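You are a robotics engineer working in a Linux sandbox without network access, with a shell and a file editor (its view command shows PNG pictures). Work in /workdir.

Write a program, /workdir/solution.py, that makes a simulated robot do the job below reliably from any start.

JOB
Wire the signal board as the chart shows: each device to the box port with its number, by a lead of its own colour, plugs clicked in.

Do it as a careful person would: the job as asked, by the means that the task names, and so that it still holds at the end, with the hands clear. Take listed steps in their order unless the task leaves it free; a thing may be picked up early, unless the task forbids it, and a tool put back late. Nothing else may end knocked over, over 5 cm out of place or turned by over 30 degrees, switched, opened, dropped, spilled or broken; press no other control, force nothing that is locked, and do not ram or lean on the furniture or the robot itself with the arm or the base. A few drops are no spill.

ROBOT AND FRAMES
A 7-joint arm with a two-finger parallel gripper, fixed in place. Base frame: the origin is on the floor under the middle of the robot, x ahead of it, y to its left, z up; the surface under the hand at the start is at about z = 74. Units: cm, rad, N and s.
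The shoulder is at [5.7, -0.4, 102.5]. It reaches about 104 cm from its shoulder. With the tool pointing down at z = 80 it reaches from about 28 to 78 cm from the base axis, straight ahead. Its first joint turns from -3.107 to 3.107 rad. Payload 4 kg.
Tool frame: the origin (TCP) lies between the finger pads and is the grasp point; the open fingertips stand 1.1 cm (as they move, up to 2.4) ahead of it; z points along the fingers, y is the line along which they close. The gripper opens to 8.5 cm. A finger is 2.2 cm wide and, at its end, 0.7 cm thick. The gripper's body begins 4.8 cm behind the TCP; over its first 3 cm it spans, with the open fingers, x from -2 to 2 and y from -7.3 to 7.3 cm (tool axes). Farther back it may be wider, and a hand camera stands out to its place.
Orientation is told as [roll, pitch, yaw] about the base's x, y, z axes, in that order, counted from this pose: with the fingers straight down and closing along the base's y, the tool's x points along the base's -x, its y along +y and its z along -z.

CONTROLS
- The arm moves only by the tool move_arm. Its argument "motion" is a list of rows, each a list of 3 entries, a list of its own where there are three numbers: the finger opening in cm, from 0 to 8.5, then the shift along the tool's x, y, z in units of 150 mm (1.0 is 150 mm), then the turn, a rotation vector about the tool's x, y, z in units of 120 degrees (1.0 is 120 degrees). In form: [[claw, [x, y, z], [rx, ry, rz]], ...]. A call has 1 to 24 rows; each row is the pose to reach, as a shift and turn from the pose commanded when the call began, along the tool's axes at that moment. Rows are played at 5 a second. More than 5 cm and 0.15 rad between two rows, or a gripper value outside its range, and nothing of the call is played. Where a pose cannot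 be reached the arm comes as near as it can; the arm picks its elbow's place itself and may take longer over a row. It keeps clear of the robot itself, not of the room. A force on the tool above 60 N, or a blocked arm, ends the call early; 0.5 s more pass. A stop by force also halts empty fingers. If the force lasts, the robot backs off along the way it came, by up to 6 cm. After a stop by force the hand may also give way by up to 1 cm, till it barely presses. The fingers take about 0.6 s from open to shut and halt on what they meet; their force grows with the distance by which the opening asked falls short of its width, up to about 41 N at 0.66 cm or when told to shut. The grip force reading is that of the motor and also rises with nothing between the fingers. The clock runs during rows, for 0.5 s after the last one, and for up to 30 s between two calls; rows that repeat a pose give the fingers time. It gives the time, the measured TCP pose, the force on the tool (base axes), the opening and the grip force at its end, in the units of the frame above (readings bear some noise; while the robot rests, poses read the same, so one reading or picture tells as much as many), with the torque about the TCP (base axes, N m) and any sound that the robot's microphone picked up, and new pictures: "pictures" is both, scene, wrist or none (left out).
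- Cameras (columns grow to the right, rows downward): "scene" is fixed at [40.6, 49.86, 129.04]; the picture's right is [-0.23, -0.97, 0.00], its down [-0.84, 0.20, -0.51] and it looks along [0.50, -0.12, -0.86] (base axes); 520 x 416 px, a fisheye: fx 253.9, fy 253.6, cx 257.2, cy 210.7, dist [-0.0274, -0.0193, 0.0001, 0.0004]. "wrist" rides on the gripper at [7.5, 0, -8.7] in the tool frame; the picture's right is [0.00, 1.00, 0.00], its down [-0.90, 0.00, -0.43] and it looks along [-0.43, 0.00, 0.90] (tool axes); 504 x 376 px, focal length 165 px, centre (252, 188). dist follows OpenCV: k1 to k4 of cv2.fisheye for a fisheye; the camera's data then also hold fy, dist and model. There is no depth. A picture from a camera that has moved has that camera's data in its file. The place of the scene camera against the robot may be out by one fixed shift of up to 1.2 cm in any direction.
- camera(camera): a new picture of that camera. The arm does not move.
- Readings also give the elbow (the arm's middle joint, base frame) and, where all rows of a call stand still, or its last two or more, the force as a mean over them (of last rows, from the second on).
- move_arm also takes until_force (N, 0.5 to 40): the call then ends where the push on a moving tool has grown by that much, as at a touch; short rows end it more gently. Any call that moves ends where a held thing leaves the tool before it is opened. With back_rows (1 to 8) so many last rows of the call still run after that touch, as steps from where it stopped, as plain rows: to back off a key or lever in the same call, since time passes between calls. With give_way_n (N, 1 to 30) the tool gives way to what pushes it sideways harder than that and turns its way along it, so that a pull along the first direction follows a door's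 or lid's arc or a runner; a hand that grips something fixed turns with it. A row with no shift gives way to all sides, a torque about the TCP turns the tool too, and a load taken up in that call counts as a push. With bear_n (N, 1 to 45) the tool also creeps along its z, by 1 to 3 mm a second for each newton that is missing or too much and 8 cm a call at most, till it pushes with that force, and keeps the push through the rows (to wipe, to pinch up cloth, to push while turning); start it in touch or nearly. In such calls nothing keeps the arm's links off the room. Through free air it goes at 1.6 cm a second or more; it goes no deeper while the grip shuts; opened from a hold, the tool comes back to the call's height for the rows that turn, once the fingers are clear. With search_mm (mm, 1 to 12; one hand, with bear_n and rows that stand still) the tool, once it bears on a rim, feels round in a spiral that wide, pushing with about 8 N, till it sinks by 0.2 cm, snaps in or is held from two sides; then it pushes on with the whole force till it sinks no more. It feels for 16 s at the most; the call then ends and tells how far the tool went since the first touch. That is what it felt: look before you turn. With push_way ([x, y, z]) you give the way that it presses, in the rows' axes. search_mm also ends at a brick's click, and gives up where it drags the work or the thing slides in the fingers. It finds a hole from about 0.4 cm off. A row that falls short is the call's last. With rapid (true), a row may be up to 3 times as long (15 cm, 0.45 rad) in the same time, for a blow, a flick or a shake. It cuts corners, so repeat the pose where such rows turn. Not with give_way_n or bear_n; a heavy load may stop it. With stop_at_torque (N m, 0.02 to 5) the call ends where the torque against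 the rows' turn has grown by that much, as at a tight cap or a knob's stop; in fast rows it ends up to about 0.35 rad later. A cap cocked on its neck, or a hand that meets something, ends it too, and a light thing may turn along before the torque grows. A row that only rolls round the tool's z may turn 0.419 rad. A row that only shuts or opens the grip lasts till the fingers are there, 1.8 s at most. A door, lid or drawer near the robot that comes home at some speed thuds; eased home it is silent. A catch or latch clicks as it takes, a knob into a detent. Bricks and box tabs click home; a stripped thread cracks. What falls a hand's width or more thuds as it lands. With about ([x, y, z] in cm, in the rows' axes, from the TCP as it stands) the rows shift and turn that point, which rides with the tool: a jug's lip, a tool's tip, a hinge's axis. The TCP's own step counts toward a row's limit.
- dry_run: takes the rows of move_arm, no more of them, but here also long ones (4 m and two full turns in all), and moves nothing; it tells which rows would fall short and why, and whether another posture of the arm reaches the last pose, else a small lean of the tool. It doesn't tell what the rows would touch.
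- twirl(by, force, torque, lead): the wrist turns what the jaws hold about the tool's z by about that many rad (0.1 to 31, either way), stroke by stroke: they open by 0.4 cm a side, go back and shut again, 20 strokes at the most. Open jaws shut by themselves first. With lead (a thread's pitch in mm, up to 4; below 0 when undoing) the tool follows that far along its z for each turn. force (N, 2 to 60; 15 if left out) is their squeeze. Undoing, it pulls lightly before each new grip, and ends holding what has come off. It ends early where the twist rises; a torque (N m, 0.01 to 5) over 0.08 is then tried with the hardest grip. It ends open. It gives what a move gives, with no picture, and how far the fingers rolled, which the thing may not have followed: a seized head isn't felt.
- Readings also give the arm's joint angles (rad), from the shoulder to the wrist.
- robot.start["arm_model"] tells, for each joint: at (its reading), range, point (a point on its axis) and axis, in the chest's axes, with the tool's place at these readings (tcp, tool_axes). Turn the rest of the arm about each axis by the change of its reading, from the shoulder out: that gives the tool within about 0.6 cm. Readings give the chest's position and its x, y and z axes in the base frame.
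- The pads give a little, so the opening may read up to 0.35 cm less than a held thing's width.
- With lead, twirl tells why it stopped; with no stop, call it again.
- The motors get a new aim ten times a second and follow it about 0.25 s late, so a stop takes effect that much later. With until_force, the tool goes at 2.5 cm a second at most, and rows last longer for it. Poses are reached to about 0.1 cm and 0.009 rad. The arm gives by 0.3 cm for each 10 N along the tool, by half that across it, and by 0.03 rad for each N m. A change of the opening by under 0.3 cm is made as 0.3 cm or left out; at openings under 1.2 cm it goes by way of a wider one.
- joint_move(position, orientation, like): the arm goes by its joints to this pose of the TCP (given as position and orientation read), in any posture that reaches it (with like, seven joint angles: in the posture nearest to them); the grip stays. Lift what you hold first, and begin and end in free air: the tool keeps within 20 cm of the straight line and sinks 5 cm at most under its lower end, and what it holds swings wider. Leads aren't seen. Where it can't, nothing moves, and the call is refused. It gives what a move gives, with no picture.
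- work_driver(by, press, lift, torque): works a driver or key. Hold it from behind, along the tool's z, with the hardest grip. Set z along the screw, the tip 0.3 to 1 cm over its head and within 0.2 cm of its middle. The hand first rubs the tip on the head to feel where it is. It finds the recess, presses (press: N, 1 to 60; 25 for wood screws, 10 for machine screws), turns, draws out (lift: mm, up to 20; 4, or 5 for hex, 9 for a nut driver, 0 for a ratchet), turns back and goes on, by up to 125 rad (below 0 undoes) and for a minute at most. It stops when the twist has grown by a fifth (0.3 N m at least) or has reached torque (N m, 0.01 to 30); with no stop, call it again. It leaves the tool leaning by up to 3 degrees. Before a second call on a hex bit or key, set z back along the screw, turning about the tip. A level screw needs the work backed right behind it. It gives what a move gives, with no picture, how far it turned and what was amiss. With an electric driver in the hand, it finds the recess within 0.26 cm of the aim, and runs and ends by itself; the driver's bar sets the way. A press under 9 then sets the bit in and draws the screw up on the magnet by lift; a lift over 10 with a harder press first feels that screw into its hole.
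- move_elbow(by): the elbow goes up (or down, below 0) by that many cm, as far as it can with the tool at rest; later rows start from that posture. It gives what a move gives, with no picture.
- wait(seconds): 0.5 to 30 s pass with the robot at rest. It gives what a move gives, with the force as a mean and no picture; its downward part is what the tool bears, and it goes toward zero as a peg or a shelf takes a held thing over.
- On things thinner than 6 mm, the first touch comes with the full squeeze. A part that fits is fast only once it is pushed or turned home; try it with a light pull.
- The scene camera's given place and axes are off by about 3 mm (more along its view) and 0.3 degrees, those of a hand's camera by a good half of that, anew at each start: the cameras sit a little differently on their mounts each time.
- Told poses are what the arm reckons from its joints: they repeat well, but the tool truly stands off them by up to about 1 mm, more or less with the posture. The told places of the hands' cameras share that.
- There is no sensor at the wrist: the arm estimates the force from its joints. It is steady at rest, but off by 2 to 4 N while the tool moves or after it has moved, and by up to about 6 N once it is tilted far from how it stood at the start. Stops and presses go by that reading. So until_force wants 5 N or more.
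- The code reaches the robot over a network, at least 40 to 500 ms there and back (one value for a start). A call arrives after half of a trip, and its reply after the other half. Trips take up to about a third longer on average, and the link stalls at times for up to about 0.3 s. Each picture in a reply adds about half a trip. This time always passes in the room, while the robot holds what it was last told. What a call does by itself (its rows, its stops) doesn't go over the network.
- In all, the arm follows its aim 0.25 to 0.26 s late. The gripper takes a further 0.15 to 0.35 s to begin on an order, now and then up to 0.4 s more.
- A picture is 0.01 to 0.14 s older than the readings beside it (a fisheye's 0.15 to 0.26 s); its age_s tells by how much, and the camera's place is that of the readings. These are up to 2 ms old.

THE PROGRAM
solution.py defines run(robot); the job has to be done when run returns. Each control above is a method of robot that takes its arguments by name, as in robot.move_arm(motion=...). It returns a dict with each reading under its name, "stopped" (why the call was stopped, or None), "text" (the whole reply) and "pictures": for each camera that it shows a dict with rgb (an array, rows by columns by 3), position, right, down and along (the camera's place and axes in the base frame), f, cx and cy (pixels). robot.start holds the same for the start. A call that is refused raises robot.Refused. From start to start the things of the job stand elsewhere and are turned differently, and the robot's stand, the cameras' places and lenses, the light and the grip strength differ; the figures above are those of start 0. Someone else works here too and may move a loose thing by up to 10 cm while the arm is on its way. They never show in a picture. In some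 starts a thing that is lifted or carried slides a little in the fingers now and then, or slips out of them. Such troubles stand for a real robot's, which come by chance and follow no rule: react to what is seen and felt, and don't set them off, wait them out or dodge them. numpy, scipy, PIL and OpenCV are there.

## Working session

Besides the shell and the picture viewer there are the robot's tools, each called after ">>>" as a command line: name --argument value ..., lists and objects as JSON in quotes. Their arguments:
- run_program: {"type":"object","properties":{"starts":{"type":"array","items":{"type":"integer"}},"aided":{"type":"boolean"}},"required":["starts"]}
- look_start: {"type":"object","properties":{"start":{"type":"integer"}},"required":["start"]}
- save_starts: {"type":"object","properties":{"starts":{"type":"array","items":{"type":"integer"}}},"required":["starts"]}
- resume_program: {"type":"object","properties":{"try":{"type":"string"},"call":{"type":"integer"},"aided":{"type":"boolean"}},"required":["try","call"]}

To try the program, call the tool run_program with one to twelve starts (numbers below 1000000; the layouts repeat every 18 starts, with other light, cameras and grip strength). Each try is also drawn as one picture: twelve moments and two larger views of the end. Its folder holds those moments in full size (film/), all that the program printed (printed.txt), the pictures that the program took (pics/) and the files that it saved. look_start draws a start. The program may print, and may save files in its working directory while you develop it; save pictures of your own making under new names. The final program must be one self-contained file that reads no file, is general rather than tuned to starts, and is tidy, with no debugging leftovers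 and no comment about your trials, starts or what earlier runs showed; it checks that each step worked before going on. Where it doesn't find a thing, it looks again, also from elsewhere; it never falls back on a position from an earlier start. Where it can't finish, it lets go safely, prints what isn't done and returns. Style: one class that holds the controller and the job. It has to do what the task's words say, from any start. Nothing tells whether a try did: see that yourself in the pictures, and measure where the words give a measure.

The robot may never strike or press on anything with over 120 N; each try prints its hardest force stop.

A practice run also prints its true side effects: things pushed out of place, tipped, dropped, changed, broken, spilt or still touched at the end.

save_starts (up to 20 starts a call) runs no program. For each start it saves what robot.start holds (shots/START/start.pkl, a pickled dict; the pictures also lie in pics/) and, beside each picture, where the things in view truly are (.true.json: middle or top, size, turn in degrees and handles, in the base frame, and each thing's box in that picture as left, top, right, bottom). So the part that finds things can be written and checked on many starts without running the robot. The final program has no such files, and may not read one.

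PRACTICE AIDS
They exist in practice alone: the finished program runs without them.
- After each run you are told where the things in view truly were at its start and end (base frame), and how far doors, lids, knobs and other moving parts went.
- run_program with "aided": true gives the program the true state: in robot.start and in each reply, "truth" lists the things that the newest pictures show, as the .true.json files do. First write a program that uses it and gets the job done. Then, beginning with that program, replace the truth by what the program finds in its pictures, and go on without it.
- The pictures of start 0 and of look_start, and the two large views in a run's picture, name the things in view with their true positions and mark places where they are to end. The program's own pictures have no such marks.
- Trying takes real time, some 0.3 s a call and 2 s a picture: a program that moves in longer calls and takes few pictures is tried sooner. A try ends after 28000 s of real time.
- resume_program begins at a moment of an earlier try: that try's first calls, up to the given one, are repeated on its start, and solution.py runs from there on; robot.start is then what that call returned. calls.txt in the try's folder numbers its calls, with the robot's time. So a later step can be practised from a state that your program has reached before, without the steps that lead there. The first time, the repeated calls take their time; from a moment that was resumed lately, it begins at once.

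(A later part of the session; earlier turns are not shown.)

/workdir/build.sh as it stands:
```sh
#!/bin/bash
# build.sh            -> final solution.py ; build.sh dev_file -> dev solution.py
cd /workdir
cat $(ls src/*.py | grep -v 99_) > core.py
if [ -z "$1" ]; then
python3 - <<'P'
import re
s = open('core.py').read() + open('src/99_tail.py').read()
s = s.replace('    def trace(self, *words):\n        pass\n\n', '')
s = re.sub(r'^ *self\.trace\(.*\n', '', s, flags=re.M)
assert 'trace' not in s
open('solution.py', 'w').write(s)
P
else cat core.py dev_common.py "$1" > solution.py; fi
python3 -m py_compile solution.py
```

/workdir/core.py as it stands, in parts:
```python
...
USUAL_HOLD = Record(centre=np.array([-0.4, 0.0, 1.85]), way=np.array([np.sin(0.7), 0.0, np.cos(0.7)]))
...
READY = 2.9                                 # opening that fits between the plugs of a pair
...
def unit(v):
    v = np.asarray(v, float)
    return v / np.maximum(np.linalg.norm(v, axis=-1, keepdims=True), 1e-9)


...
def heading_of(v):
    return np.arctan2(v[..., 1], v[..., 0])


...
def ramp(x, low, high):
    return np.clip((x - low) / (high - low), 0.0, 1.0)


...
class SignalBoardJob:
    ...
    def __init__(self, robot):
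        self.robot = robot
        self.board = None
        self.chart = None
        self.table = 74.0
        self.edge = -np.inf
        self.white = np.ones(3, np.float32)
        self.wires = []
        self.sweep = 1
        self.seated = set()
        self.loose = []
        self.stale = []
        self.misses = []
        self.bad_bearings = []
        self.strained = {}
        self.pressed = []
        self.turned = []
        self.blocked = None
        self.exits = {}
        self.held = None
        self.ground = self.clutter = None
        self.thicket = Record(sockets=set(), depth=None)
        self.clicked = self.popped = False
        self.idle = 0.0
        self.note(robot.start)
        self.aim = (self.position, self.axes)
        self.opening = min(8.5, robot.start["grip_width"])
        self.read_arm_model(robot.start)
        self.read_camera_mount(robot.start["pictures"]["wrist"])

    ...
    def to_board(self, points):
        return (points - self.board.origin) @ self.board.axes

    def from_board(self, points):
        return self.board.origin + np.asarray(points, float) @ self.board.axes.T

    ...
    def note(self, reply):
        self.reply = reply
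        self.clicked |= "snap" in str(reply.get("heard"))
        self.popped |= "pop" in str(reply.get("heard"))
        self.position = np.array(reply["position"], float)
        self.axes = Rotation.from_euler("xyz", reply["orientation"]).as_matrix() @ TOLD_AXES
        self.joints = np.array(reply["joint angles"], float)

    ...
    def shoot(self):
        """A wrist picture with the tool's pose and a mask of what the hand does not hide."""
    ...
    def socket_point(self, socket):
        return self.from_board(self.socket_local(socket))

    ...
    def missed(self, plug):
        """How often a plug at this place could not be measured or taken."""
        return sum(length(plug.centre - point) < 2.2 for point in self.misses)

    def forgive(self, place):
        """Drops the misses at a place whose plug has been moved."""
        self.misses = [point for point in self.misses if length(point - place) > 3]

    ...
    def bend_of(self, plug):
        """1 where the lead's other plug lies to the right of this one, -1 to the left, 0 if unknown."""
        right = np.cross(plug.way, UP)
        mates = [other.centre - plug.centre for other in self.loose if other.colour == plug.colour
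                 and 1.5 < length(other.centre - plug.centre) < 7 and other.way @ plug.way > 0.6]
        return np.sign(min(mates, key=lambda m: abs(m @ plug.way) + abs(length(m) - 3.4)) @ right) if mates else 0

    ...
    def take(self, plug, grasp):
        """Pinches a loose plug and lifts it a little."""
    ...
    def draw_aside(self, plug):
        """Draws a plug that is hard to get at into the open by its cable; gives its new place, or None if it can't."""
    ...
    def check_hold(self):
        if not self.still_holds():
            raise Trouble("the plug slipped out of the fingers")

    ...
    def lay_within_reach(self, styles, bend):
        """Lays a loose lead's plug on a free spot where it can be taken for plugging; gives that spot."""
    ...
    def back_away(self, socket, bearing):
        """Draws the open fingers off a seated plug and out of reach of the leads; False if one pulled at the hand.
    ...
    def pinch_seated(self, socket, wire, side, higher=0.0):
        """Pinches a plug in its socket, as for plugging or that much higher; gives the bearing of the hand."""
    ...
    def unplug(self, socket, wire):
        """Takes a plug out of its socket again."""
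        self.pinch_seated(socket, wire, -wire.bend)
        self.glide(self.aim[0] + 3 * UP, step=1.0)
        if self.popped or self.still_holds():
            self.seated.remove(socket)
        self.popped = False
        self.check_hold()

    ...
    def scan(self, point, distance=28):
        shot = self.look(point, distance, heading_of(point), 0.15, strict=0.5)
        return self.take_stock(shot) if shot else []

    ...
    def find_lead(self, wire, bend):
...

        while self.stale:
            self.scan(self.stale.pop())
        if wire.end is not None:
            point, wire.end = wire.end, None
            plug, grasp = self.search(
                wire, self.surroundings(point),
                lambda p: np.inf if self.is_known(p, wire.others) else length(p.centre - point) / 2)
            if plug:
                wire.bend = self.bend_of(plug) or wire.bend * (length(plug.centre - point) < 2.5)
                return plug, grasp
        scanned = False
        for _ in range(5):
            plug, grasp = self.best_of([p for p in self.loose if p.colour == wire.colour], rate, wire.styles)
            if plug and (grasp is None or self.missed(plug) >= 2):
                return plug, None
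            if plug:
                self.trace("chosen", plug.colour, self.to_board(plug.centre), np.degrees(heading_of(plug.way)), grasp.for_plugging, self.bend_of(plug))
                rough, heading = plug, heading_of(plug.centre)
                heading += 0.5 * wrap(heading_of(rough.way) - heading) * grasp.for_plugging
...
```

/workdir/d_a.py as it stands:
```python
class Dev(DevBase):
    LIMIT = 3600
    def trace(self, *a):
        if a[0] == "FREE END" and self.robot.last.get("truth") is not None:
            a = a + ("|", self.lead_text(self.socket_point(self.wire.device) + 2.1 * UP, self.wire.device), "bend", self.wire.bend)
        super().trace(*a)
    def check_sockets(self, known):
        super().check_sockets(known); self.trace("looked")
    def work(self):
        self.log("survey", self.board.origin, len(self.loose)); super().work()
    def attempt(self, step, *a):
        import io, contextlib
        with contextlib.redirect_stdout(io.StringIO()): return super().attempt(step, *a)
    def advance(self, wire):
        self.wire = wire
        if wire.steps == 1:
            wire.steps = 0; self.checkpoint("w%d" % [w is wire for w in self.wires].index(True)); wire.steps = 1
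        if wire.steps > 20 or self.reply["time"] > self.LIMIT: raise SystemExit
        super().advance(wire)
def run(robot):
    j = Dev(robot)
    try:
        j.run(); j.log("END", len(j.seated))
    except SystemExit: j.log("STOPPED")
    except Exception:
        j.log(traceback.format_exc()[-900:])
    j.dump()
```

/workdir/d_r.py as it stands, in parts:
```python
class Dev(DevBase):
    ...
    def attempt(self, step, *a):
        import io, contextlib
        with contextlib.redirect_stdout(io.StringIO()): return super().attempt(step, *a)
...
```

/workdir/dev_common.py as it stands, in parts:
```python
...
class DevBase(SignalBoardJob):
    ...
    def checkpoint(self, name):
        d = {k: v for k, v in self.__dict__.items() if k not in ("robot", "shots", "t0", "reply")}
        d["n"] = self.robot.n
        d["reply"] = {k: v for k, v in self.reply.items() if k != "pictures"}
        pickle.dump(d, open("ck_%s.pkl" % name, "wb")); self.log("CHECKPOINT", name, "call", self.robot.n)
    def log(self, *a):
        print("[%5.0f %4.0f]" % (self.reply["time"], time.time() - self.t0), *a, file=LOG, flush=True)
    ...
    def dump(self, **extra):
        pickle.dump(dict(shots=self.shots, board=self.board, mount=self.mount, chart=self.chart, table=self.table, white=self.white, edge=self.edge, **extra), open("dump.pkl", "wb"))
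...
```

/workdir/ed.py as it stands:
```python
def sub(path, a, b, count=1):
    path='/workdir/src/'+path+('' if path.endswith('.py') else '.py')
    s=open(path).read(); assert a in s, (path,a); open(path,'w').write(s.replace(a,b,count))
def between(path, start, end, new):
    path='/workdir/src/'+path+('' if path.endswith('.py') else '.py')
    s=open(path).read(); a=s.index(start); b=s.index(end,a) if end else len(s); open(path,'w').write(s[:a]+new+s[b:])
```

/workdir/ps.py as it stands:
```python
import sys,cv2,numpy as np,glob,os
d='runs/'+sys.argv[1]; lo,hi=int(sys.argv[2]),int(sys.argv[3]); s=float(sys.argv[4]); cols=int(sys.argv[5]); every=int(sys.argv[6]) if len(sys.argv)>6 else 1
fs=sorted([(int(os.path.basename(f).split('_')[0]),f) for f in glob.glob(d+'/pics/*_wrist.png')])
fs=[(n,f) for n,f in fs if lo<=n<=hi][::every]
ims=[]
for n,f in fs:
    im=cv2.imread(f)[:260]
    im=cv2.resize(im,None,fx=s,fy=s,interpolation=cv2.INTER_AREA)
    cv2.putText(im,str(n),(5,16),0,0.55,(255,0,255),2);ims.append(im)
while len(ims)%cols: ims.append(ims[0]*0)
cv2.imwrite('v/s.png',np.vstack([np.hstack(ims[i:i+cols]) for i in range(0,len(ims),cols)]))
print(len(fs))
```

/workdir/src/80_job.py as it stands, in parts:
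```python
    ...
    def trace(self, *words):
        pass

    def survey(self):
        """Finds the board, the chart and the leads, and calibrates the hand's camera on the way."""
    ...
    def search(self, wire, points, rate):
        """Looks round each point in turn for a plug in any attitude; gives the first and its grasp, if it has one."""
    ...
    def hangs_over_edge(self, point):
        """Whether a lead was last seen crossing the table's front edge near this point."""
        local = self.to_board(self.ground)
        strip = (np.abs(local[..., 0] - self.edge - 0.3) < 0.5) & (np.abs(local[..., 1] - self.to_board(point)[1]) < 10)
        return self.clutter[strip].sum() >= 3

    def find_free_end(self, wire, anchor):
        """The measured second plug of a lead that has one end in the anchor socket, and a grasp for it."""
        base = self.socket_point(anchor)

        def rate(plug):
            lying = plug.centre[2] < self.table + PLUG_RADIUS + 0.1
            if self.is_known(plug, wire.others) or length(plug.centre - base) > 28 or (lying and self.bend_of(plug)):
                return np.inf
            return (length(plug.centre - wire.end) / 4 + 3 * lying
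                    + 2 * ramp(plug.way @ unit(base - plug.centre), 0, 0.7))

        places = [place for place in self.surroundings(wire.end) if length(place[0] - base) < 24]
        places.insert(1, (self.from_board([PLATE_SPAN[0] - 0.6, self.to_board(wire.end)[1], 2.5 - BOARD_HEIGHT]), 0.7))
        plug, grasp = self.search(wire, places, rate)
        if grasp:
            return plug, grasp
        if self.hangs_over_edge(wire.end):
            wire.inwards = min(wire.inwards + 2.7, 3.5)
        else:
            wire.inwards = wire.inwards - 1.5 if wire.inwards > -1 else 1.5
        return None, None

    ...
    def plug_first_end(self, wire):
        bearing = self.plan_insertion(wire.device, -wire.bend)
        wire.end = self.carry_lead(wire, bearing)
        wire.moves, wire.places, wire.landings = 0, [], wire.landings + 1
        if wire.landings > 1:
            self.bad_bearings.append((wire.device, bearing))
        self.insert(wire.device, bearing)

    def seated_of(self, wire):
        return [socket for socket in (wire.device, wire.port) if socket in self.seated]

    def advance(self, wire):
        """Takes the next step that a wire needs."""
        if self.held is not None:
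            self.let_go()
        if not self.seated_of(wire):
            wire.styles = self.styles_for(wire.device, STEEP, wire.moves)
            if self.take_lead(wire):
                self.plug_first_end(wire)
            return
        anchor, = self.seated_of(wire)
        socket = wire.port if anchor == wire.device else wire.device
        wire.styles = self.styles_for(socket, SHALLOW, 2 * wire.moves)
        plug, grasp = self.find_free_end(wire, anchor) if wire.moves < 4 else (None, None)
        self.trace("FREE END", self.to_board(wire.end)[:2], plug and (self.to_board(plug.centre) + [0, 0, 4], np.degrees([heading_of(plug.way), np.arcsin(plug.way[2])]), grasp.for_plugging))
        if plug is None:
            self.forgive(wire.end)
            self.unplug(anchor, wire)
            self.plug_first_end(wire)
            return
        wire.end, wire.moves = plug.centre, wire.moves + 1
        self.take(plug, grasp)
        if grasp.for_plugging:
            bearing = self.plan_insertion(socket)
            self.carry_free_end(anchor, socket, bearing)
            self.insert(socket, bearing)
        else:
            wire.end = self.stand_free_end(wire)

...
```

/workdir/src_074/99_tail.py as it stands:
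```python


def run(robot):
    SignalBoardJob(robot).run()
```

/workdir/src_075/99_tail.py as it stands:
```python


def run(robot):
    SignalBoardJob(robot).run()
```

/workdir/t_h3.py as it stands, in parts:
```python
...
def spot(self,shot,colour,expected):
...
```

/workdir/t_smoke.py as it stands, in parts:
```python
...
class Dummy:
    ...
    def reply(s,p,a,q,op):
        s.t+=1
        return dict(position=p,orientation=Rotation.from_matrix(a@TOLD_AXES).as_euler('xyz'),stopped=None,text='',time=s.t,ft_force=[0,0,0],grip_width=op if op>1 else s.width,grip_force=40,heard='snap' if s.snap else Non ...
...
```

View /workdir/v/s.png

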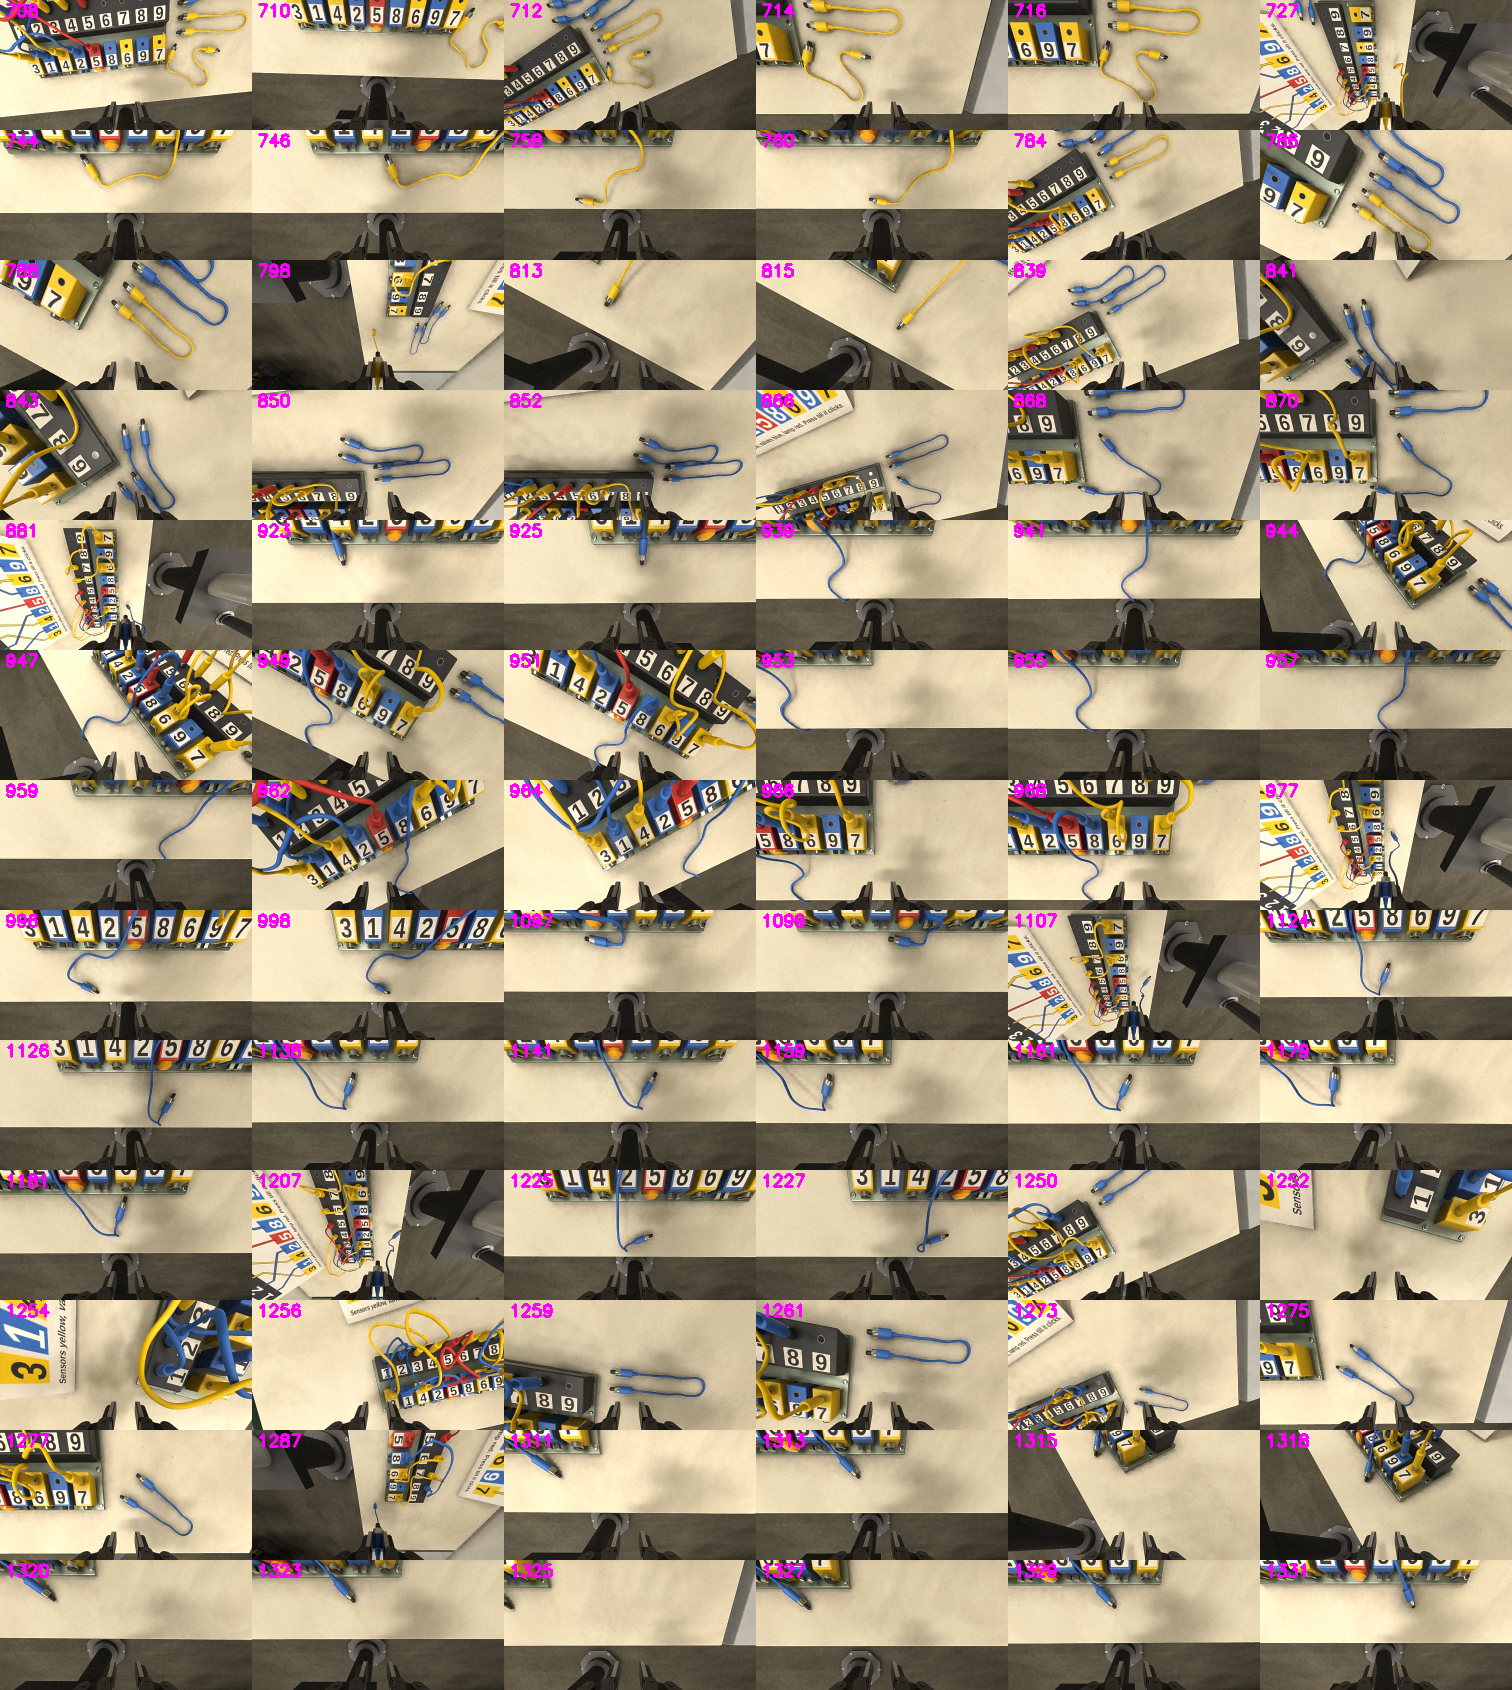

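```bash
cd /workdir; grep -n "def draw_aside" -A 20 src/60_grasp.py; grep -n "def lay_within_reach" -A 17 src/60_grasp.py; grep -n "def take_lead" -A 30 src/80_job.py; grep -n "def back_away" -A 34 src/70_insert.py; python3 - <<'P'
import glob,os
d='runs/075_start106'
fs=sorted(int(os.path.basename(f).split('_')[0]) for f in glob.glob(d+'/pics/*_wrist.png'))[1:]
cs=[l.split() for l in open(d+'/calls.txt') if l.split()[-1]=='camera']
print(len(fs),len(cs))
print([(n,c[0],c[1]) for n,c in zip(fs,cs) if 810<n<930 or 1085<n<1155])
P
```

```text
222:    def draw_aside(self, plug):
223-        """Draws a plug that is hard to get at into the open by its cable; gives its new place, or None if it can't."""
224-        cable, grasp = self.plan_cable_grasp(plug)
225-        if cable is None:
226-            return None
227-        self.take(cable, grasp)
228-        shifts = 5.5 * level(np.radians(np.arange(0, 360, 20)))
229-        places = plug.centre + shifts
230-        room = np.min([self.room_at(places), self.fixture_gap(places), self.to_board(places)[:, 0] - self.edge - 3], 0)
231-        cost = self.pose_cost(grasp.position + shifts + UP, np.array([grasp.axes] * len(shifts)), READY) - 2 * room
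232-        shift = shifts[np.argmin(cost)] * np.isfinite(cost.min())
233-        self.glide(grasp.position + shift + 2 * UP, step=1.0)
234-        self.glide(grasp.position + shift + 0.5 * UP, step=0.3, until_force=7)
235-        self.withdraw()
236-        self.forgive(plug.centre)
237-        self.trace("drawn", shift)
238-        return plug.centre + shift
239-
240-    def still_holds(self):
241-        return abs(self.reply["grip_width"] - self.held.width) < 0.12 + 0.27 * self.held.width
242-
298:    def lay_within_reach(self, styles, bend):
299-        """Lays a loose lead's plug on a free spot where it can be taken for plugging; gives that spot."""
300-        start, way = self.position + self.axes @ self.held.centre, self.axes @ self.held.way
301-        now = heading_of(way) if abs(way[2]) < 0.9 else angles_of(self.axes)[0]
302-        u, v, heading = grid(np.arange(self.edge + 6, 24, 3.0), range(-48, 49, 3), np.radians(range(-100, 101, 20)))
303-        centres, ways = self.from_board(np.column_stack([u, v, 0 * u + PLUG_RADIUS - BOARD_HEIGHT])), level(heading)
304-        mates = centres + 4 * bend * np.cross(ways, UP)
305-        room = np.min([np.minimum(self.room_at(spots), self.fixture_gap(spots))
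306-                       for spots in [centres + s * ways for s in (-4, -1, 2, 4)] + [mates]], 0)
307-        wrist = centres - 27 * ways - self.arm.point[0]
308-        cost = (length(centres - start) / 10 + 0.7 * np.abs(wrap(heading - now)) + 6 * ramp(room, 4.0, 1.5)
309-                + 8 * ramp(length(wrist[:, :2]), 62, 72) + 3 * ramp(length(centres[:, :2]), 62, 76)
310-                + sum(4 * ramp(self.to_board(spots)[:, 0], self.edge + 11, self.edge - 3) ** 2 * 3
311-                      for spots in (centres, mates - 14 * ways, mates + 2 * ways)))
312-        return self.set_down(centres, ways, np.where(room > 1.5, cost, np.inf), styles, self.lift_across, bend)
313-
314-    def stand_free_end(self, wire):
315-        """Stands a lead's second plug on its tip, along the board's front and at a new place; gives that place.
168:    def take_lead(self, wire):
169-        """Takes a loose lead by one plug; False if it first had to be laid within reach."""
170-        plug, grasp = self.find_lead(wire, -np.sign(self.plan_insertion(wire.device)))
171-        wire.end = plug.centre
172-        wire.others = [p for p in self.loose if p.colour == wire.colour and length(p.centre - plug.centre) > 5.5]
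173-        if (grasp is None or self.missed(plug) >= 2 or (wire.moves < 3 and grasp.cost > 10)
174-                or (wire.moves == 0 and plug.score < 0.8)):
175-            wire.moves += 1
176-            place = self.draw_aside(plug)
177-            if place is not None:
178-                wire.end = place
179-                return False
180-        if grasp is None:
181-            self.forget(plug)
182-            wire.end = None
183-            raise Trouble("the plug cannot be got at")
184-        self.take(plug, grasp)
185-        self.stale.append(plug.centre - 4 * plug.way)
186-        self.loose = [p for p in self.loose if p.colour != plug.colour or length(p.centre - plug.centre) > 5.5]
187-        if not grasp.for_plugging:
188-            wire.end, wire.moves = self.lay_within_reach(wire.styles, wire.bend), wire.moves + 1
189-            return False
190-        self.clutter &= segment_distance(self.ground, plug.centre + 2 * plug.way, plug.centre - 17 * plug.way) > 6
191-        return True
192-
193-    def plug_first_end(self, wire):
194-        bearing = self.plan_insertion(wire.device, -wire.bend)
195-        wire.end = self.carry_lead(wire, bearing)
196-        wire.moves, wire.places, wire.landings = 0, [], wire.landings + 1
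197-        if wire.landings > 1:
198-            self.bad_bearings.append((wire.device, bearing))
274:    def back_away(self, socket, bearing):
275-        """Draws the open fingers off a seated plug and out of reach of the leads; False if one pulled at the hand.
276-
277-        A lead with both ends in may have looped round the hand, mostly from below,
278-        so the hand first rises at a port, and tries other ways out where it feels a pull.
279-        """
280-        position, axes = self.aim
281-        back, out = -axes[:, 2], level(bearing)
282-        side = axes[:, 1] * np.sign(axes[:, 1] @ self.board.axes[:, 0]) * (1 if socket[0] == "port" else -1)
283-        clear = position + 3.2 * back + 0.3 * out
284-        steps = [9 * UP, 5 * UP, 6.5 * side, 6 * UP - 4 * side, 3 * side + 2 * UP]
285-        steps.insert(3 if socket[0] == "port" else 0, 0 * UP)
286-        steps.sort(key=lambda step: length(step - self.exits.get(socket, np.inf)) > 2)
287-        legs = np.array([7 * back + 3 * out + 3 * UP, 8 * back + 2 * UP, 3 * back + 7 * UP, 5 * back])
288-        free = True
289-        self.glide(clear, axes, step=1.5)
290-        for start in clear + np.array(steps):
291-            goals = start + np.vstack([np.zeros(3), legs])
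292-            possible = np.isfinite(self.pose_cost(goals, np.array([axes] * len(goals)), READY, margin=0.3))
293-            if not (possible[0] and possible[1:].any()):
294-                continue
295-            if self.feel_way(start, axes):
296-                if self.feel_way(start + legs[np.argmax(possible[1:])], axes):
297-                    if not free:
298-                        self.exits[socket] = start - clear
299-                    return free
300-                self.glide(start, axes, step=1.5)
301-            self.trace("SNAG", start - clear, self.position - start)
302-            free = False
303-            self.glide(clear, axes, step=1.5)
304-        self.glide(clear + 3 * back + 5 * UP, step=0.5)
305-        return free
306-
307-    def feel_way(self, position, axes):
308-        """Moves slowly towards a pose; False if something held the hand back."""
943 943
[(814, '754', '1554.8'), (817, '756', '1559.0'), (835, '774', '1597.6'), (837, '776', '1599.6'), (845, '784', '1621.8'), (862, '800', '1659.9'), (864, '802', '1661.9'), (866, '804', '1666.6'), (868, '806', '1668.7'), (870, '808', '1675.7'), (872, '810', '1678.0'), (880, '818', '1700.4'), (924, '861', '1775.9'), (926, '863', '1777.9'), (928, '865', '1779.9'), (1089, '1023', '2084.8'), (1091, '1025', '2086.8'), (1103, '1037', '2112.0'), (1105, '1039', '2113.8'), (1107, '1041', '2115.7'), (1109, '1043', '2117.5'), (1111, '1045', '2119.6'), (1113, '1047', '2121.5'), (1115, '1049', '2125.0'), (1117, '1051', '2128.6'), (1119, '1053', '2130.5'), (1129, '1062', '2155.1'), (1133, '1066', '2172.1'), (1135, '1068', '2174.2'), (1137, '1070', '2176.3'), (1150, '1083', '2199.3'), (1152, '1085', '2202.1'), (1154, '1087', '2204.6')]
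```

```bash
cd /workdir; python3 - <<'P'
from ed import *
sub('70_insert','''        """Takes a plug out of its socket again."""
        self.pinch_seated(socket, wire, -wire.bend)
''','''        """Takes a plug out of its socket again, and out from among the other leads."""
        bearing = self.pinch_seated(socket, wire, -wire.bend)
''')
sub('70_insert','''        self.popped = False
        self.check_hold()

    def press_again''','''        self.popped = False
        self.check_hold()
        self.back_away(socket, bearing)
        self.check_hold()

    def press_again''')
sub('70_insert','''        """Draws the open fingers off a seated plug and out of reach of the leads; False if one pulled at the hand.
''','''        """Draws the hand away from a socket and out of reach of the leads; False if one pulled at it.
''')
sub('60_grasp','''    def draw_aside(self, plug):
        """Draws a plug that is hard to get at into the open by its cable; gives its new place, or None if it can't."""
''','''    def draw_aside(self, plug, anchor=None):
        """Draws a plug that is hard to get at into the open by its cable; gives its new place, or None if it can't.

        It is drawn towards the anchor, the socket that holds the lead's other plug, rather than away from it.
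        """
''')
sub('60_grasp','''        shift = shifts[np.argmin(cost)] * np.isfinite(cost.min())
''','''        if anchor:
            cost += np.maximum(shifts @ unit(plug.centre - self.socket_point(anchor)), 0)
        shift = shifts[np.argmin(cost)] * np.isfinite(cost.min())
''')
sub('60_grasp','''    def lay_within_reach(self, styles, bend):
        """Lays a loose lead's plug on a free spot where it can be taken for plugging; gives that spot."""
''','''    def lay_within_reach(self, styles, bend, trailing=False):
        """Lays a loose lead's plug on a free spot where it can be taken for plugging; gives that spot.

        A lead that trails over the table's edge is taken well in from it.
        """
''')
sub('60_grasp','''                + sum(4 * ramp(self.to_board(spots)[:, 0], self.edge + 11, self.edge - 3) ** 2 * 3
''','''                + 15 * trailing * ramp(u, self.edge + 24, self.edge + 10)
                + sum(12 * ramp(self.to_board(spots)[:, 0], self.edge + 11, self.edge - 3) ** 2
''')
sub('80_job','''        if (grasp is None or self.missed(plug) >= 2 or (wire.moves < 3 and grasp.cost > 10)
                or (wire.moves == 0 and plug.score < 0.8)):
''','''        trailing = not self.bend_of(plug) and (self.hangs_over_edge(plug.centre)
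                                               or self.to_board(plug.centre - 10 * plug.way)[0] < self.edge)
        awkward = grasp and ((wire.moves < 3 and grasp.cost > 10) or (wire.moves == 0 and plug.score < 0.8))
        if grasp is None or self.missed(plug) >= 2 or (awkward and not trailing):
''')
sub('80_job','''self.lay_within_reach(wire.styles, wire.bend), wire.moves + 1''','''self.lay_within_reach(wire.styles, wire.bend, trailing), wire.moves + 1''')
sub('80_job','''        """The measured second plug of a lead that has one end in the anchor socket, and a grasp for it."""
''','''        """The measured second plug of a lead that has one end in the anchor socket, and its grasp, if it has one."""
''')
between('80_job','''        plug, grasp = self.search(wire, places, rate)
        if grasp:''','''    def take_lead''','''        return self.search(wire, places, rate)

''')
sub('80_job','''    def seated_of(self, wire):''','''    def land_again(self, wire, anchor):
        """Unplugs a lead whose free end is lost or of no use as it lies, and stands that end at another place."""
        if self.hangs_over_edge(wire.end):
            wire.inwards = min(wire.inwards + 2.7, 3.5)
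        elif wire.moves < 4:
            wire.inwards = wire.inwards - 1.5 if wire.inwards > -1 else 1.5
        self.forgive(wire.end)
        self.unplug(anchor, wire)
        self.plug_first_end(wire)

    def seated_of(self, wire):''')
between('80_job','''        self.trace("FREE END"''','''        wire.end, wire.moves = plug.centre, wire.moves + 1
        self.take(plug, grasp)''','''        self.trace("FREE END", self.to_board(wire.end)[:2], plug and (self.to_board(plug.centre) + [0, 0, 4], np.degrees([heading_of(plug.way), np.arcsin(plug.way[2])]), grasp and grasp.for_plugging))
        if grasp is None:
            wire.moves += 1
            place = plug and self.draw_aside(plug, anchor)
            if place is None:
                self.land_again(wire, anchor)
            else:
                wire.end = place
            return
''')
P
sed -n '/def take_lead/,/def let_go/p' src/80_job.py; cat > d_k.py <<'P'
class Dev(DevBase):
    pass
def run(robot):
    j = Dev(robot); j.survey(); j.checkpoint("w0"); j.dump()
P
./build.sh d_k.py
```

```text
    def take_lead(self, wire):
        """Takes a loose lead by one plug; False if it first had to be laid within reach."""
        plug, grasp = self.find_lead(wire, -np.sign(self.plan_insertion(wire.device)))
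        wire.end = plug.centre
        wire.others = [p for p in self.loose if p.colour == wire.colour and length(p.centre - plug.centre) > 5.5]
        trailing = not self.bend_of(plug) and (self.hangs_over_edge(plug.centre)
                                               or self.to_board(plug.centre - 10 * plug.way)[0] < self.edge)
        awkward = grasp and ((wire.moves < 3 and grasp.cost > 10) or (wire.moves == 0 and plug.score < 0.8))
        if grasp is None or self.missed(plug) >= 2 or (awkward and not trailing):
            wire.moves += 1
            place = self.draw_aside(plug)
            if place is not None:
                wire.end = place
                return False
        if grasp is None:
            self.forget(plug)
            wire.end = None
            raise Trouble("the plug cannot be got at")
        self.take(plug, grasp)
        self.stale.append(plug.centre - 4 * plug.way)
        self.loose = [p for p in self.loose if p.colour != plug.colour or length(p.centre - plug.centre) > 5.5]
        if not grasp.for_plugging:
            wire.end, wire.moves = self.lay_within_reach(wire.styles, wire.bend, trailing), wire.moves + 1
            return False
        self.clutter &= segment_distance(self.ground, plug.centre + 2 * plug.way, plug.centre - 17 * plug.way) > 6
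        return True

    def plug_first_end(self, wire):
        bearing = self.plan_insertion(wire.device, -wire.bend)
        wire.end = self.carry_lead(wire, bearing)
        wire.moves, wire.places, wire.landings = 0, [], wire.landings + 1
        if wire.landings > 1:
            self.bad_bearings.append((wire.device, bearing))
        self.insert(wire.device, bearing)

    def land_again(self, wire, anchor):
        """Unplugs a lead whose free end is lost or of no use as it lies, and stands that end at another place."""
        if self.hangs_over_edge(wire.end):
            wire.inwards = min(wire.inwards + 2.7, 3.5)
        elif wire.moves < 4:
            wire.inwards = wire.inwards - 1.5 if wire.inwards > -1 else 1.5
        self.forgive(wire.end)
        self.unplug(anchor, wire)
        self.plug_first_end(wire)

    def seated_of(self, wire):
        return [socket for socket in (wire.device, wire.port) if socket in self.seated]

    def advance(self, wire):
        """Takes the next step that a wire needs."""
        if self.held is not None:
            self.let_go()
        if not self.seated_of(wire):
            wire.styles = self.styles_for(wire.device, STEEP, wire.moves)
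            if self.take_lead(wire):
                self.plug_first_end(wire)
            return
        anchor, = self.seated_of(wire)
        socket = wire.port if anchor == wire.device else wire.device
        wire.styles = self.styles_for(socket, SHALLOW, 2 * wire.moves)
        plug, grasp = self.find_free_end(wire, anchor) if wire.moves < 4 else (None, None)
        self.trace("FREE END", self.to_board(wire.end)[:2], plug and (self.to_board(plug.centre) + [0, 0, 4], np.degrees([heading_of(plug.way), np.arcsin(plug.way[2])]), grasp and grasp.for_plugging))
        if grasp is None:
            wire.moves += 1
            place = plug and self.draw_aside(plug, anchor)
            if place is None:
                self.land_again(wire, anchor)
            else:
                wire.end = place
            return
        wire.end, wire.moves = plug.centre, wire.moves + 1
        self.take(plug, grasp)
        if grasp.for_plugging:
            bearing = self.plan_insertion(socket)
            self.carry_free_end(anchor, socket, bearing)
            self.insert(socket, bearing)
        else:
            wire.end = self.stand_free_end(wire)

    def let_go(self):
```

```bash
cd /workdir; python3 - <<'P'
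from ed import *
sub('80_job','''        if grasp is None:
            wire.moves += 1
            place = plug and''','''        if plug:
            wire.end, wire.moves = plug.centre, wire.moves + 1
        if grasp is None:
            place = plug and''')
sub('80_job','''            return
        wire.end, wire.moves = plug.centre, wire.moves + 1
        self.take(plug, grasp)''','''            return
        self.take(plug, grasp)''')
P
./build.sh d_k.py
```

```text
(no output)
```

>>> run_program --starts '[106]' --aided true

```text
start 106: the program ran to its end; ended at 55 s after 26 calls; force stops 0; side effects: none; picture: runs/076_start106/film.png
truly, at the start (base frame, cm): yellow lead middle [62.0, 43.5, 74.3]; yellow plug middle [60.3, 33.5, 74.8], turned 100.0 degrees; yellow plug middle [63.7, 33.5, 74.8], turned 161.0 degrees; blue lead middle [40.5, 43.4, 74.3]; blue plug middle [43.6, 33.9, 74.8], turned 74.0 degrees; blue plug middle [46.6, 35.4, 74.8], turned 179.0 degrees; yellow lead middle [73.8, 41.5, 74.3]; yellow plug middle [70.8, 31.9, 74.8], turned 102.0 degrees; yellow plug middle [74.2, 31.4, 74.8], turned 152.0 degrees; blue lead middle [51.7, 42.1, 74.3]; blue plug middle [51.3, 32.0, 74.8], turned 54.0 degrees; blue plug middle [54.7, 32.4, 74.8], turned 159.0 degrees; red lead middle [39.7, -1.6, 74.3]; red plug middle [37.4, 8.1, 74.8], turned -135.0 degrees; red plug middle [40.8, 8.1, 74.8], turned -72.0 degrees; blue lead middle [62.0, -29.6, 74.3]
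truly, at the end (base frame, cm): yellow lead middle [62.0, 43.5, 74.3]; yellow plug middle [60.3, 33.5, 74.8], turned 100.0 degrees; blue lead middle [40.5, 43.4, 74.3]; blue plug middle [43.6, 33.9, 74.8], turned 74.0 degrees; blue plug middle [46.6, 35.4, 74.8], turned 179.0 degrees; yellow lead middle [73.8, 41.5, 74.3]; blue lead middle [51.7, 42.1, 74.3]; blue plug middle [51.3, 32.0, 74.8], turned 54.0 degrees; blue plug middle [54.7, 32.4, 74.8], turned 159.0 degrees; red lead middle [39.7, -1.6, 74.3]; red plug middle [37.4, 8.1, 74.8], turned -135.0 degrees; red plug middle [40.8, 8.1, 74.8], turned -72.0 degrees; yellow lead middle [40.1, -19.6, 74.3]; yellow plug middle [36.5, -10.2, 74.8], turned -56.0 degrees; yellow plug middle [39.9, -9.5, 74.8], turned -24.0 degrees
```

```bash
cd /workdir; python3 - <<'P'
s=open('d_a.py').read()
s=s[:s.index('def run(robot):')].replace('LIMIT = 3600','LIMIT = 3300')
s+='''def run(robot):
    j = Dev(robot, "/workdir/runs/076_start106/ck_w0.pkl")
    if "position" not in robot.start:
        j.note(robot.wait(seconds=0.5))
    j.aim = (j.position, j.axes); j.opening = READY
    t = j.reply["time"]; j.loose = []; j.clutter[:] = False
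    for w in j.wires: j.seated |= {w.device, w.port}; w.steps = 2
    w = j.wire = j.wires[8]; w.landings = 2; w.bend = 0
    j.log("resume", t, w.device, w.port)
    Dev.survey = lambda s: None
    try:
        if t < 1680:
            j.seated.remove(w.port); w.end = j.from_board([-8, 0, -3]); w.others = []
        elif t < 1700:
            j.seated -= {w.port, w.device}; j.opening = 0.0
            j.held = Record(colour="blue", centre=USUAL_HOLD.centre, way=USUAL_HOLD.way, width=1.6)
            b = heading_of(-j.axes[:, 2]); j.log("bearing", b)
            j.log("free", j.back_away(w.device, b)); j.shoot()
            w.end = j.from_board([-8, 0, -3])
            if not j.attempt(j.plug_first_end, w): j.attempt(j.recover, w)
        else:
            x = j.wires[7]
            j.seated -= {w.device, x.device, x.port}; w.end = j.socket_point(w.device); x.end = None
            j.scan(j.from_board([-10, 25, -4]))
        j.run(); j.log("END", len(j.seated))
    except SystemExit: j.log("STOPPED")
    except Exception:
        j.log(traceback.format_exc()[-900:])
    j.dump()
'''
open('d_r.py','w').write(s)
P
./build.sh d_r.py; sed -n 808,820p runs/075_start106/calls.txt
```

```text
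808 1675.7 s camera
809 1677.9 s move_arm
810 1678.0 s camera
811 1685.4 s move_arm
812 1686.8 s move_arm
813 1688.6 s move_arm
814 1690.8 s move_arm
815 1692.0 s move_arm
816 1696.7 s move_arm
817 1700.3 s wait
818 1700.4 s camera
819 1704.5 s move_arm
820 1708.0 s move_arm
```

>>> resume_program --try "075_start106" --call 815 --aided true

```text
start 106: the program ran to its end; ended at 2109 s after 208 calls; force stops 0; side effects: none; picture: runs/077_start106/film.png
truly, at the start (base frame, cm): yellow lead middle [62.0, 43.5, 74.3]; yellow plug middle [60.3, 33.5, 74.8], turned 100.0 degrees; yellow plug middle [63.7, 33.5, 74.8], turned 161.0 degrees; blue lead middle [40.5, 43.4, 74.3]; blue plug middle [43.6, 33.9, 74.8], turned 74.0 degrees; blue plug middle [46.6, 35.4, 74.8], turned 179.0 degrees; yellow lead middle [73.8, 41.5, 74.3]; yellow plug middle [70.8, 31.9, 74.8], turned 102.0 degrees; yellow plug middle [74.2, 31.4, 74.8], turned 152.0 degrees; blue lead middle [51.7, 42.1, 74.3]; blue plug middle [51.3, 32.0, 74.8], turned 54.0 degrees; blue plug middle [54.7, 32.4, 74.8], turned 159.0 degrees; red lead middle [39.7, -1.6, 74.3]; red plug middle [37.4, 8.1, 74.8], turned -135.0 degrees; red plug middle [40.8, 8.1, 74.8], turned -72.0 degrees; blue lead middle [62.0, -29.6, 74.3]
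truly, at the end (base frame, cm): yellow lead middle [58.5, 16.9, 86.5]; yellow plug middle [51.3, 15.4, 79.6], turned 147.0 degrees; yellow plug middle [60.3, 11.2, 79.6], turned -50.0 degrees; blue lead middle [56.2, 25.3, 82.4]; blue plug middle [51.2, 19.6, 79.6], turned 87.0 degrees; blue plug middle [60.3, 23.8, 79.6], turned -60.0 degrees; yellow lead middle [57.9, 3.5, 82.4]; yellow plug middle [51.3, -1.4, 79.6], turned 118.0 degrees; yellow plug middle [60.3, 2.8, 79.6], turned -47.0 degrees; blue lead middle [56.5, 13.7, 83.6]; blue plug middle [51.2, 11.2, 79.6], turned 143.0 degrees; blue plug middle [60.3, 19.6, 79.6], turned -68.0 degrees; red lead middle [56.1, 10.9, 86.2]; red plug middle [51.3, 7.0, 79.6], turned -92.0 degrees; red plug middle [60.3, 7.0, 79.6], turned -71.0 degrees; blue lead middle [53.9, 0.2, 86.1]
Every device is wired to its port.
```

```bash
cd /workdir; cut -c1-220 runs/077_start106/log.txt | head -70; python3 ps.py 077_start106 0 2000 0.5 6
```

```text
[ 1692    0] HEARD pop call 26
[ 1692    0] resume 1692.0 ('device', 7) ('port', 8)
[ 1692    0] bearing -0.6063836189583474
[ 1698    8] play failed: [55.49 -8.56 92.11] [-0.36  1.13 -0.25  0.62 -0.05  2.05 -0.45] ['out of reach, approached as far as the arm can: row 13 (row 13: joint 6 at its end (1 is at the shoulder); short by 0.4 cm and 0
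[ 1698    8] free True
[ 1698    9] insertion ('device', 7) 145.0 7.38 #0
[ 1700   13] HEARD pop, pop call 30
[ 1700   13] play failed: [54.68 -7.55 95.03] [-0.3   0.77 -0.21  1.09  0.04  1.62 -0.48] ['stopped in row 8: the arm was blocked; the commanded pose is now the measured one']
[ 1700   13] TROUBLE the hand was stopped on its way: stopped in row 8: the arm was blocked; the commanded pose is now the measured one #0
[ 1703   18] across #0
[ 1717   37] set down [  6.1 -27.   -3.2] 40.0 0.0 3.69 #0
[ 1717   37] survey [51.2   7.01 77.98] 0
[ 1717   37] insertion ('device', 7) 145.0 7.38 #0
[ 1730   51] measured [  1.92 -25.06   0.8 ] [99.29 -0.  ] 0.91 #4
[ 1730   51] measured [  6.71 -27.65   1.32] [ 27.69 -22.7 ] 0.86 #4
[ 1730   52] TROUBLE a plug was heard to come out #4
[ 1748   64] EMPTY ('device', 5) #10
[ 1748   64] EMPTY ('port', 7) #10
[ 1748   64] looked #10
[ 1748   65] insertion ('device', 5) 145.0 6.01 #10
[ 1790  103] measured [ 19.66 -30.08   0.8 ] [7.29 0.  ] 1.0 #22
[ 1790  103] measured [ 16.87 -20.86   0.8 ] [ 6.09 -0.  ] 0.99 #22
[ 1800  113] closing #22
[ 1802  116] grip 1.53 23.7 [-0.81 -0.03  1.64] [0.64 0.   0.77] 4.27 [ 6.39 49.96 -0.4 ] #22
[ 1804  118] insertion ('device', 5) 150.0 7.83 #22
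[ 1817  134] HANGS 0.67 [3.75 2.25] [-10.7 -12.2   2.5] #23
[ 1820  137] hanging #23
[ 1838  157] PECKS ('device', 5) -0.01 [-0.12, -0.47] [-0.25  0.  ] 6 #23
[ 1843  162] PUSH True -0.59/11 -0.75/17 -1.14/12 [ 0.01 -0.02] [ 0.01 -0.04] #23
[ 1860  177] measured [-5.63 -6.18  1.58] [174.46 -26.27] 0.81 #25
[ 1860  177] FREE END [-10.7 -12.2] (array([-5.63, -6.18,  1.58]), array([174.46, -26.27]), False) | unseen bend 0 #25
[ 1872  183] closing #25
[ 1873  185] grip 1.55 24.1 [-1.81 -0.02  1.55] [ 0.91 -0.    0.42] 7.76 [-177.42   -2.52  -17.88] #25
[ 1894  215] set down [-9.07  1.21 -2.52] 117.27 0.0 1.11 #25
[ 1900  221] measured [-10.65   0.57   0.8 ] [94.27 -0.  ] 0.97 #27
[ 1900  221] FREE END [-9.07  1.21] (array([-10.65,   0.57,   0.8 ]), array([94.27, -0.  ]), True) | tail(-10 1 1) via (-1 7 8)(-5 8 5) bend 0 #27
[ 1910  225] closing #27
[ 1912  227] grip 1.55 24.1 [0.2  0.03 2.01] [-0.91  0.    0.41] -1.58 [-85.86 -24.12  -0.23] #27
[ 1914  230] insertion ('port', 7) -100.0 0.54 #27
[ 1931  262] PECKS ('port', 7) 0.02 [-0.26] [0. 0.] 6 #27
[ 1934  267] PUSH True -0.52/6 -1.08/11 [-0.01 -0.04] [-0.02 -0.07] #27
[ 1950  278] insertion ('device', 7) 145.0 7.38 #27
[ 1960  286] measured [  3.12 -24.6    0.8 ] [115.7  -0. ] 0.9 #30
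[ 1972  291] closing #30
[ 1974  293] grip 1.55 24.2 [-0.52 -0.04  1.93] [ 0.64 -0.14  0.76] 3.08 [107.58  49.68   0.23] #30
[ 1975  294] insertion ('device', 7) 145.0 7.5 #30
[ 1984  305] HANGS 0.9 [1.  0.5] [-10.7 -18.6   2.5] #31
[ 1986  307] hanging #31
[ 2001  325] PECKS ('device', 7) -0.07 [-0.28] [0. 0.] 6 #31
[ 2008  338] PUSH True -0.54/5 -0.72/18 -0.73/18 -1.17/11 [ 0.04 -0.01] [ 0.02 -0.05] #31
[ 2026  355] measured [ -4.07 -22.86   0.8 ] [-107.06   -0.  ] 0.98 #33
[ 2026  356] FREE END [-10.7 -18.6] (array([ -4.07, -22.86,   0.8 ]), array([-107.06,   -0.  ]), False) | B( -4.1 -10.3  0.9 h-106 p -4) via (1 -1 11)(9 -8 6) bend 0 #33
[ 2035  360] closing #33
[ 2036  360] grip 1.55 23.6 [ 0.   -0.06  1.88] [ 1.  0. -0.] 4.24 [-106.95   -0.      0.11] #33
[ 2046  371] set down [ -9.08 -20.01  -2.52] -116.91 0.0 1.31 #33
[ 2053  377] measured [ -6.63 -19.16   1.71] [-115.71  -31.53] 0.96 #35
[ 2053  377] FREE END [ -9.08 -20.01] (array([ -6.63, -19.16,   1.71]), array([-115.71,  -31.53]), True) | unseen bend 0 #35
[ 2061  382] closing #35
[ 2063  383] grip 1.53 23.1 [-0.08  0.01  1.98] [-0.91  0.    0.41] -0.79 [64.21  7.51  0.29] #35
[ 2064  385] insertion ('port', 8) -105.0 0.42 #35
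[ 2076  403] PECKS ('port', 8) 0.02 [-0.29] [0. 0.] 6 #35
[ 2079  406] PUSH True -0.51/4 -1.10/10 [0.03 0.1 ] [0.07 0.12] #35
[ 2108  425] looked #41
[ 2109  426] END 18
42
```

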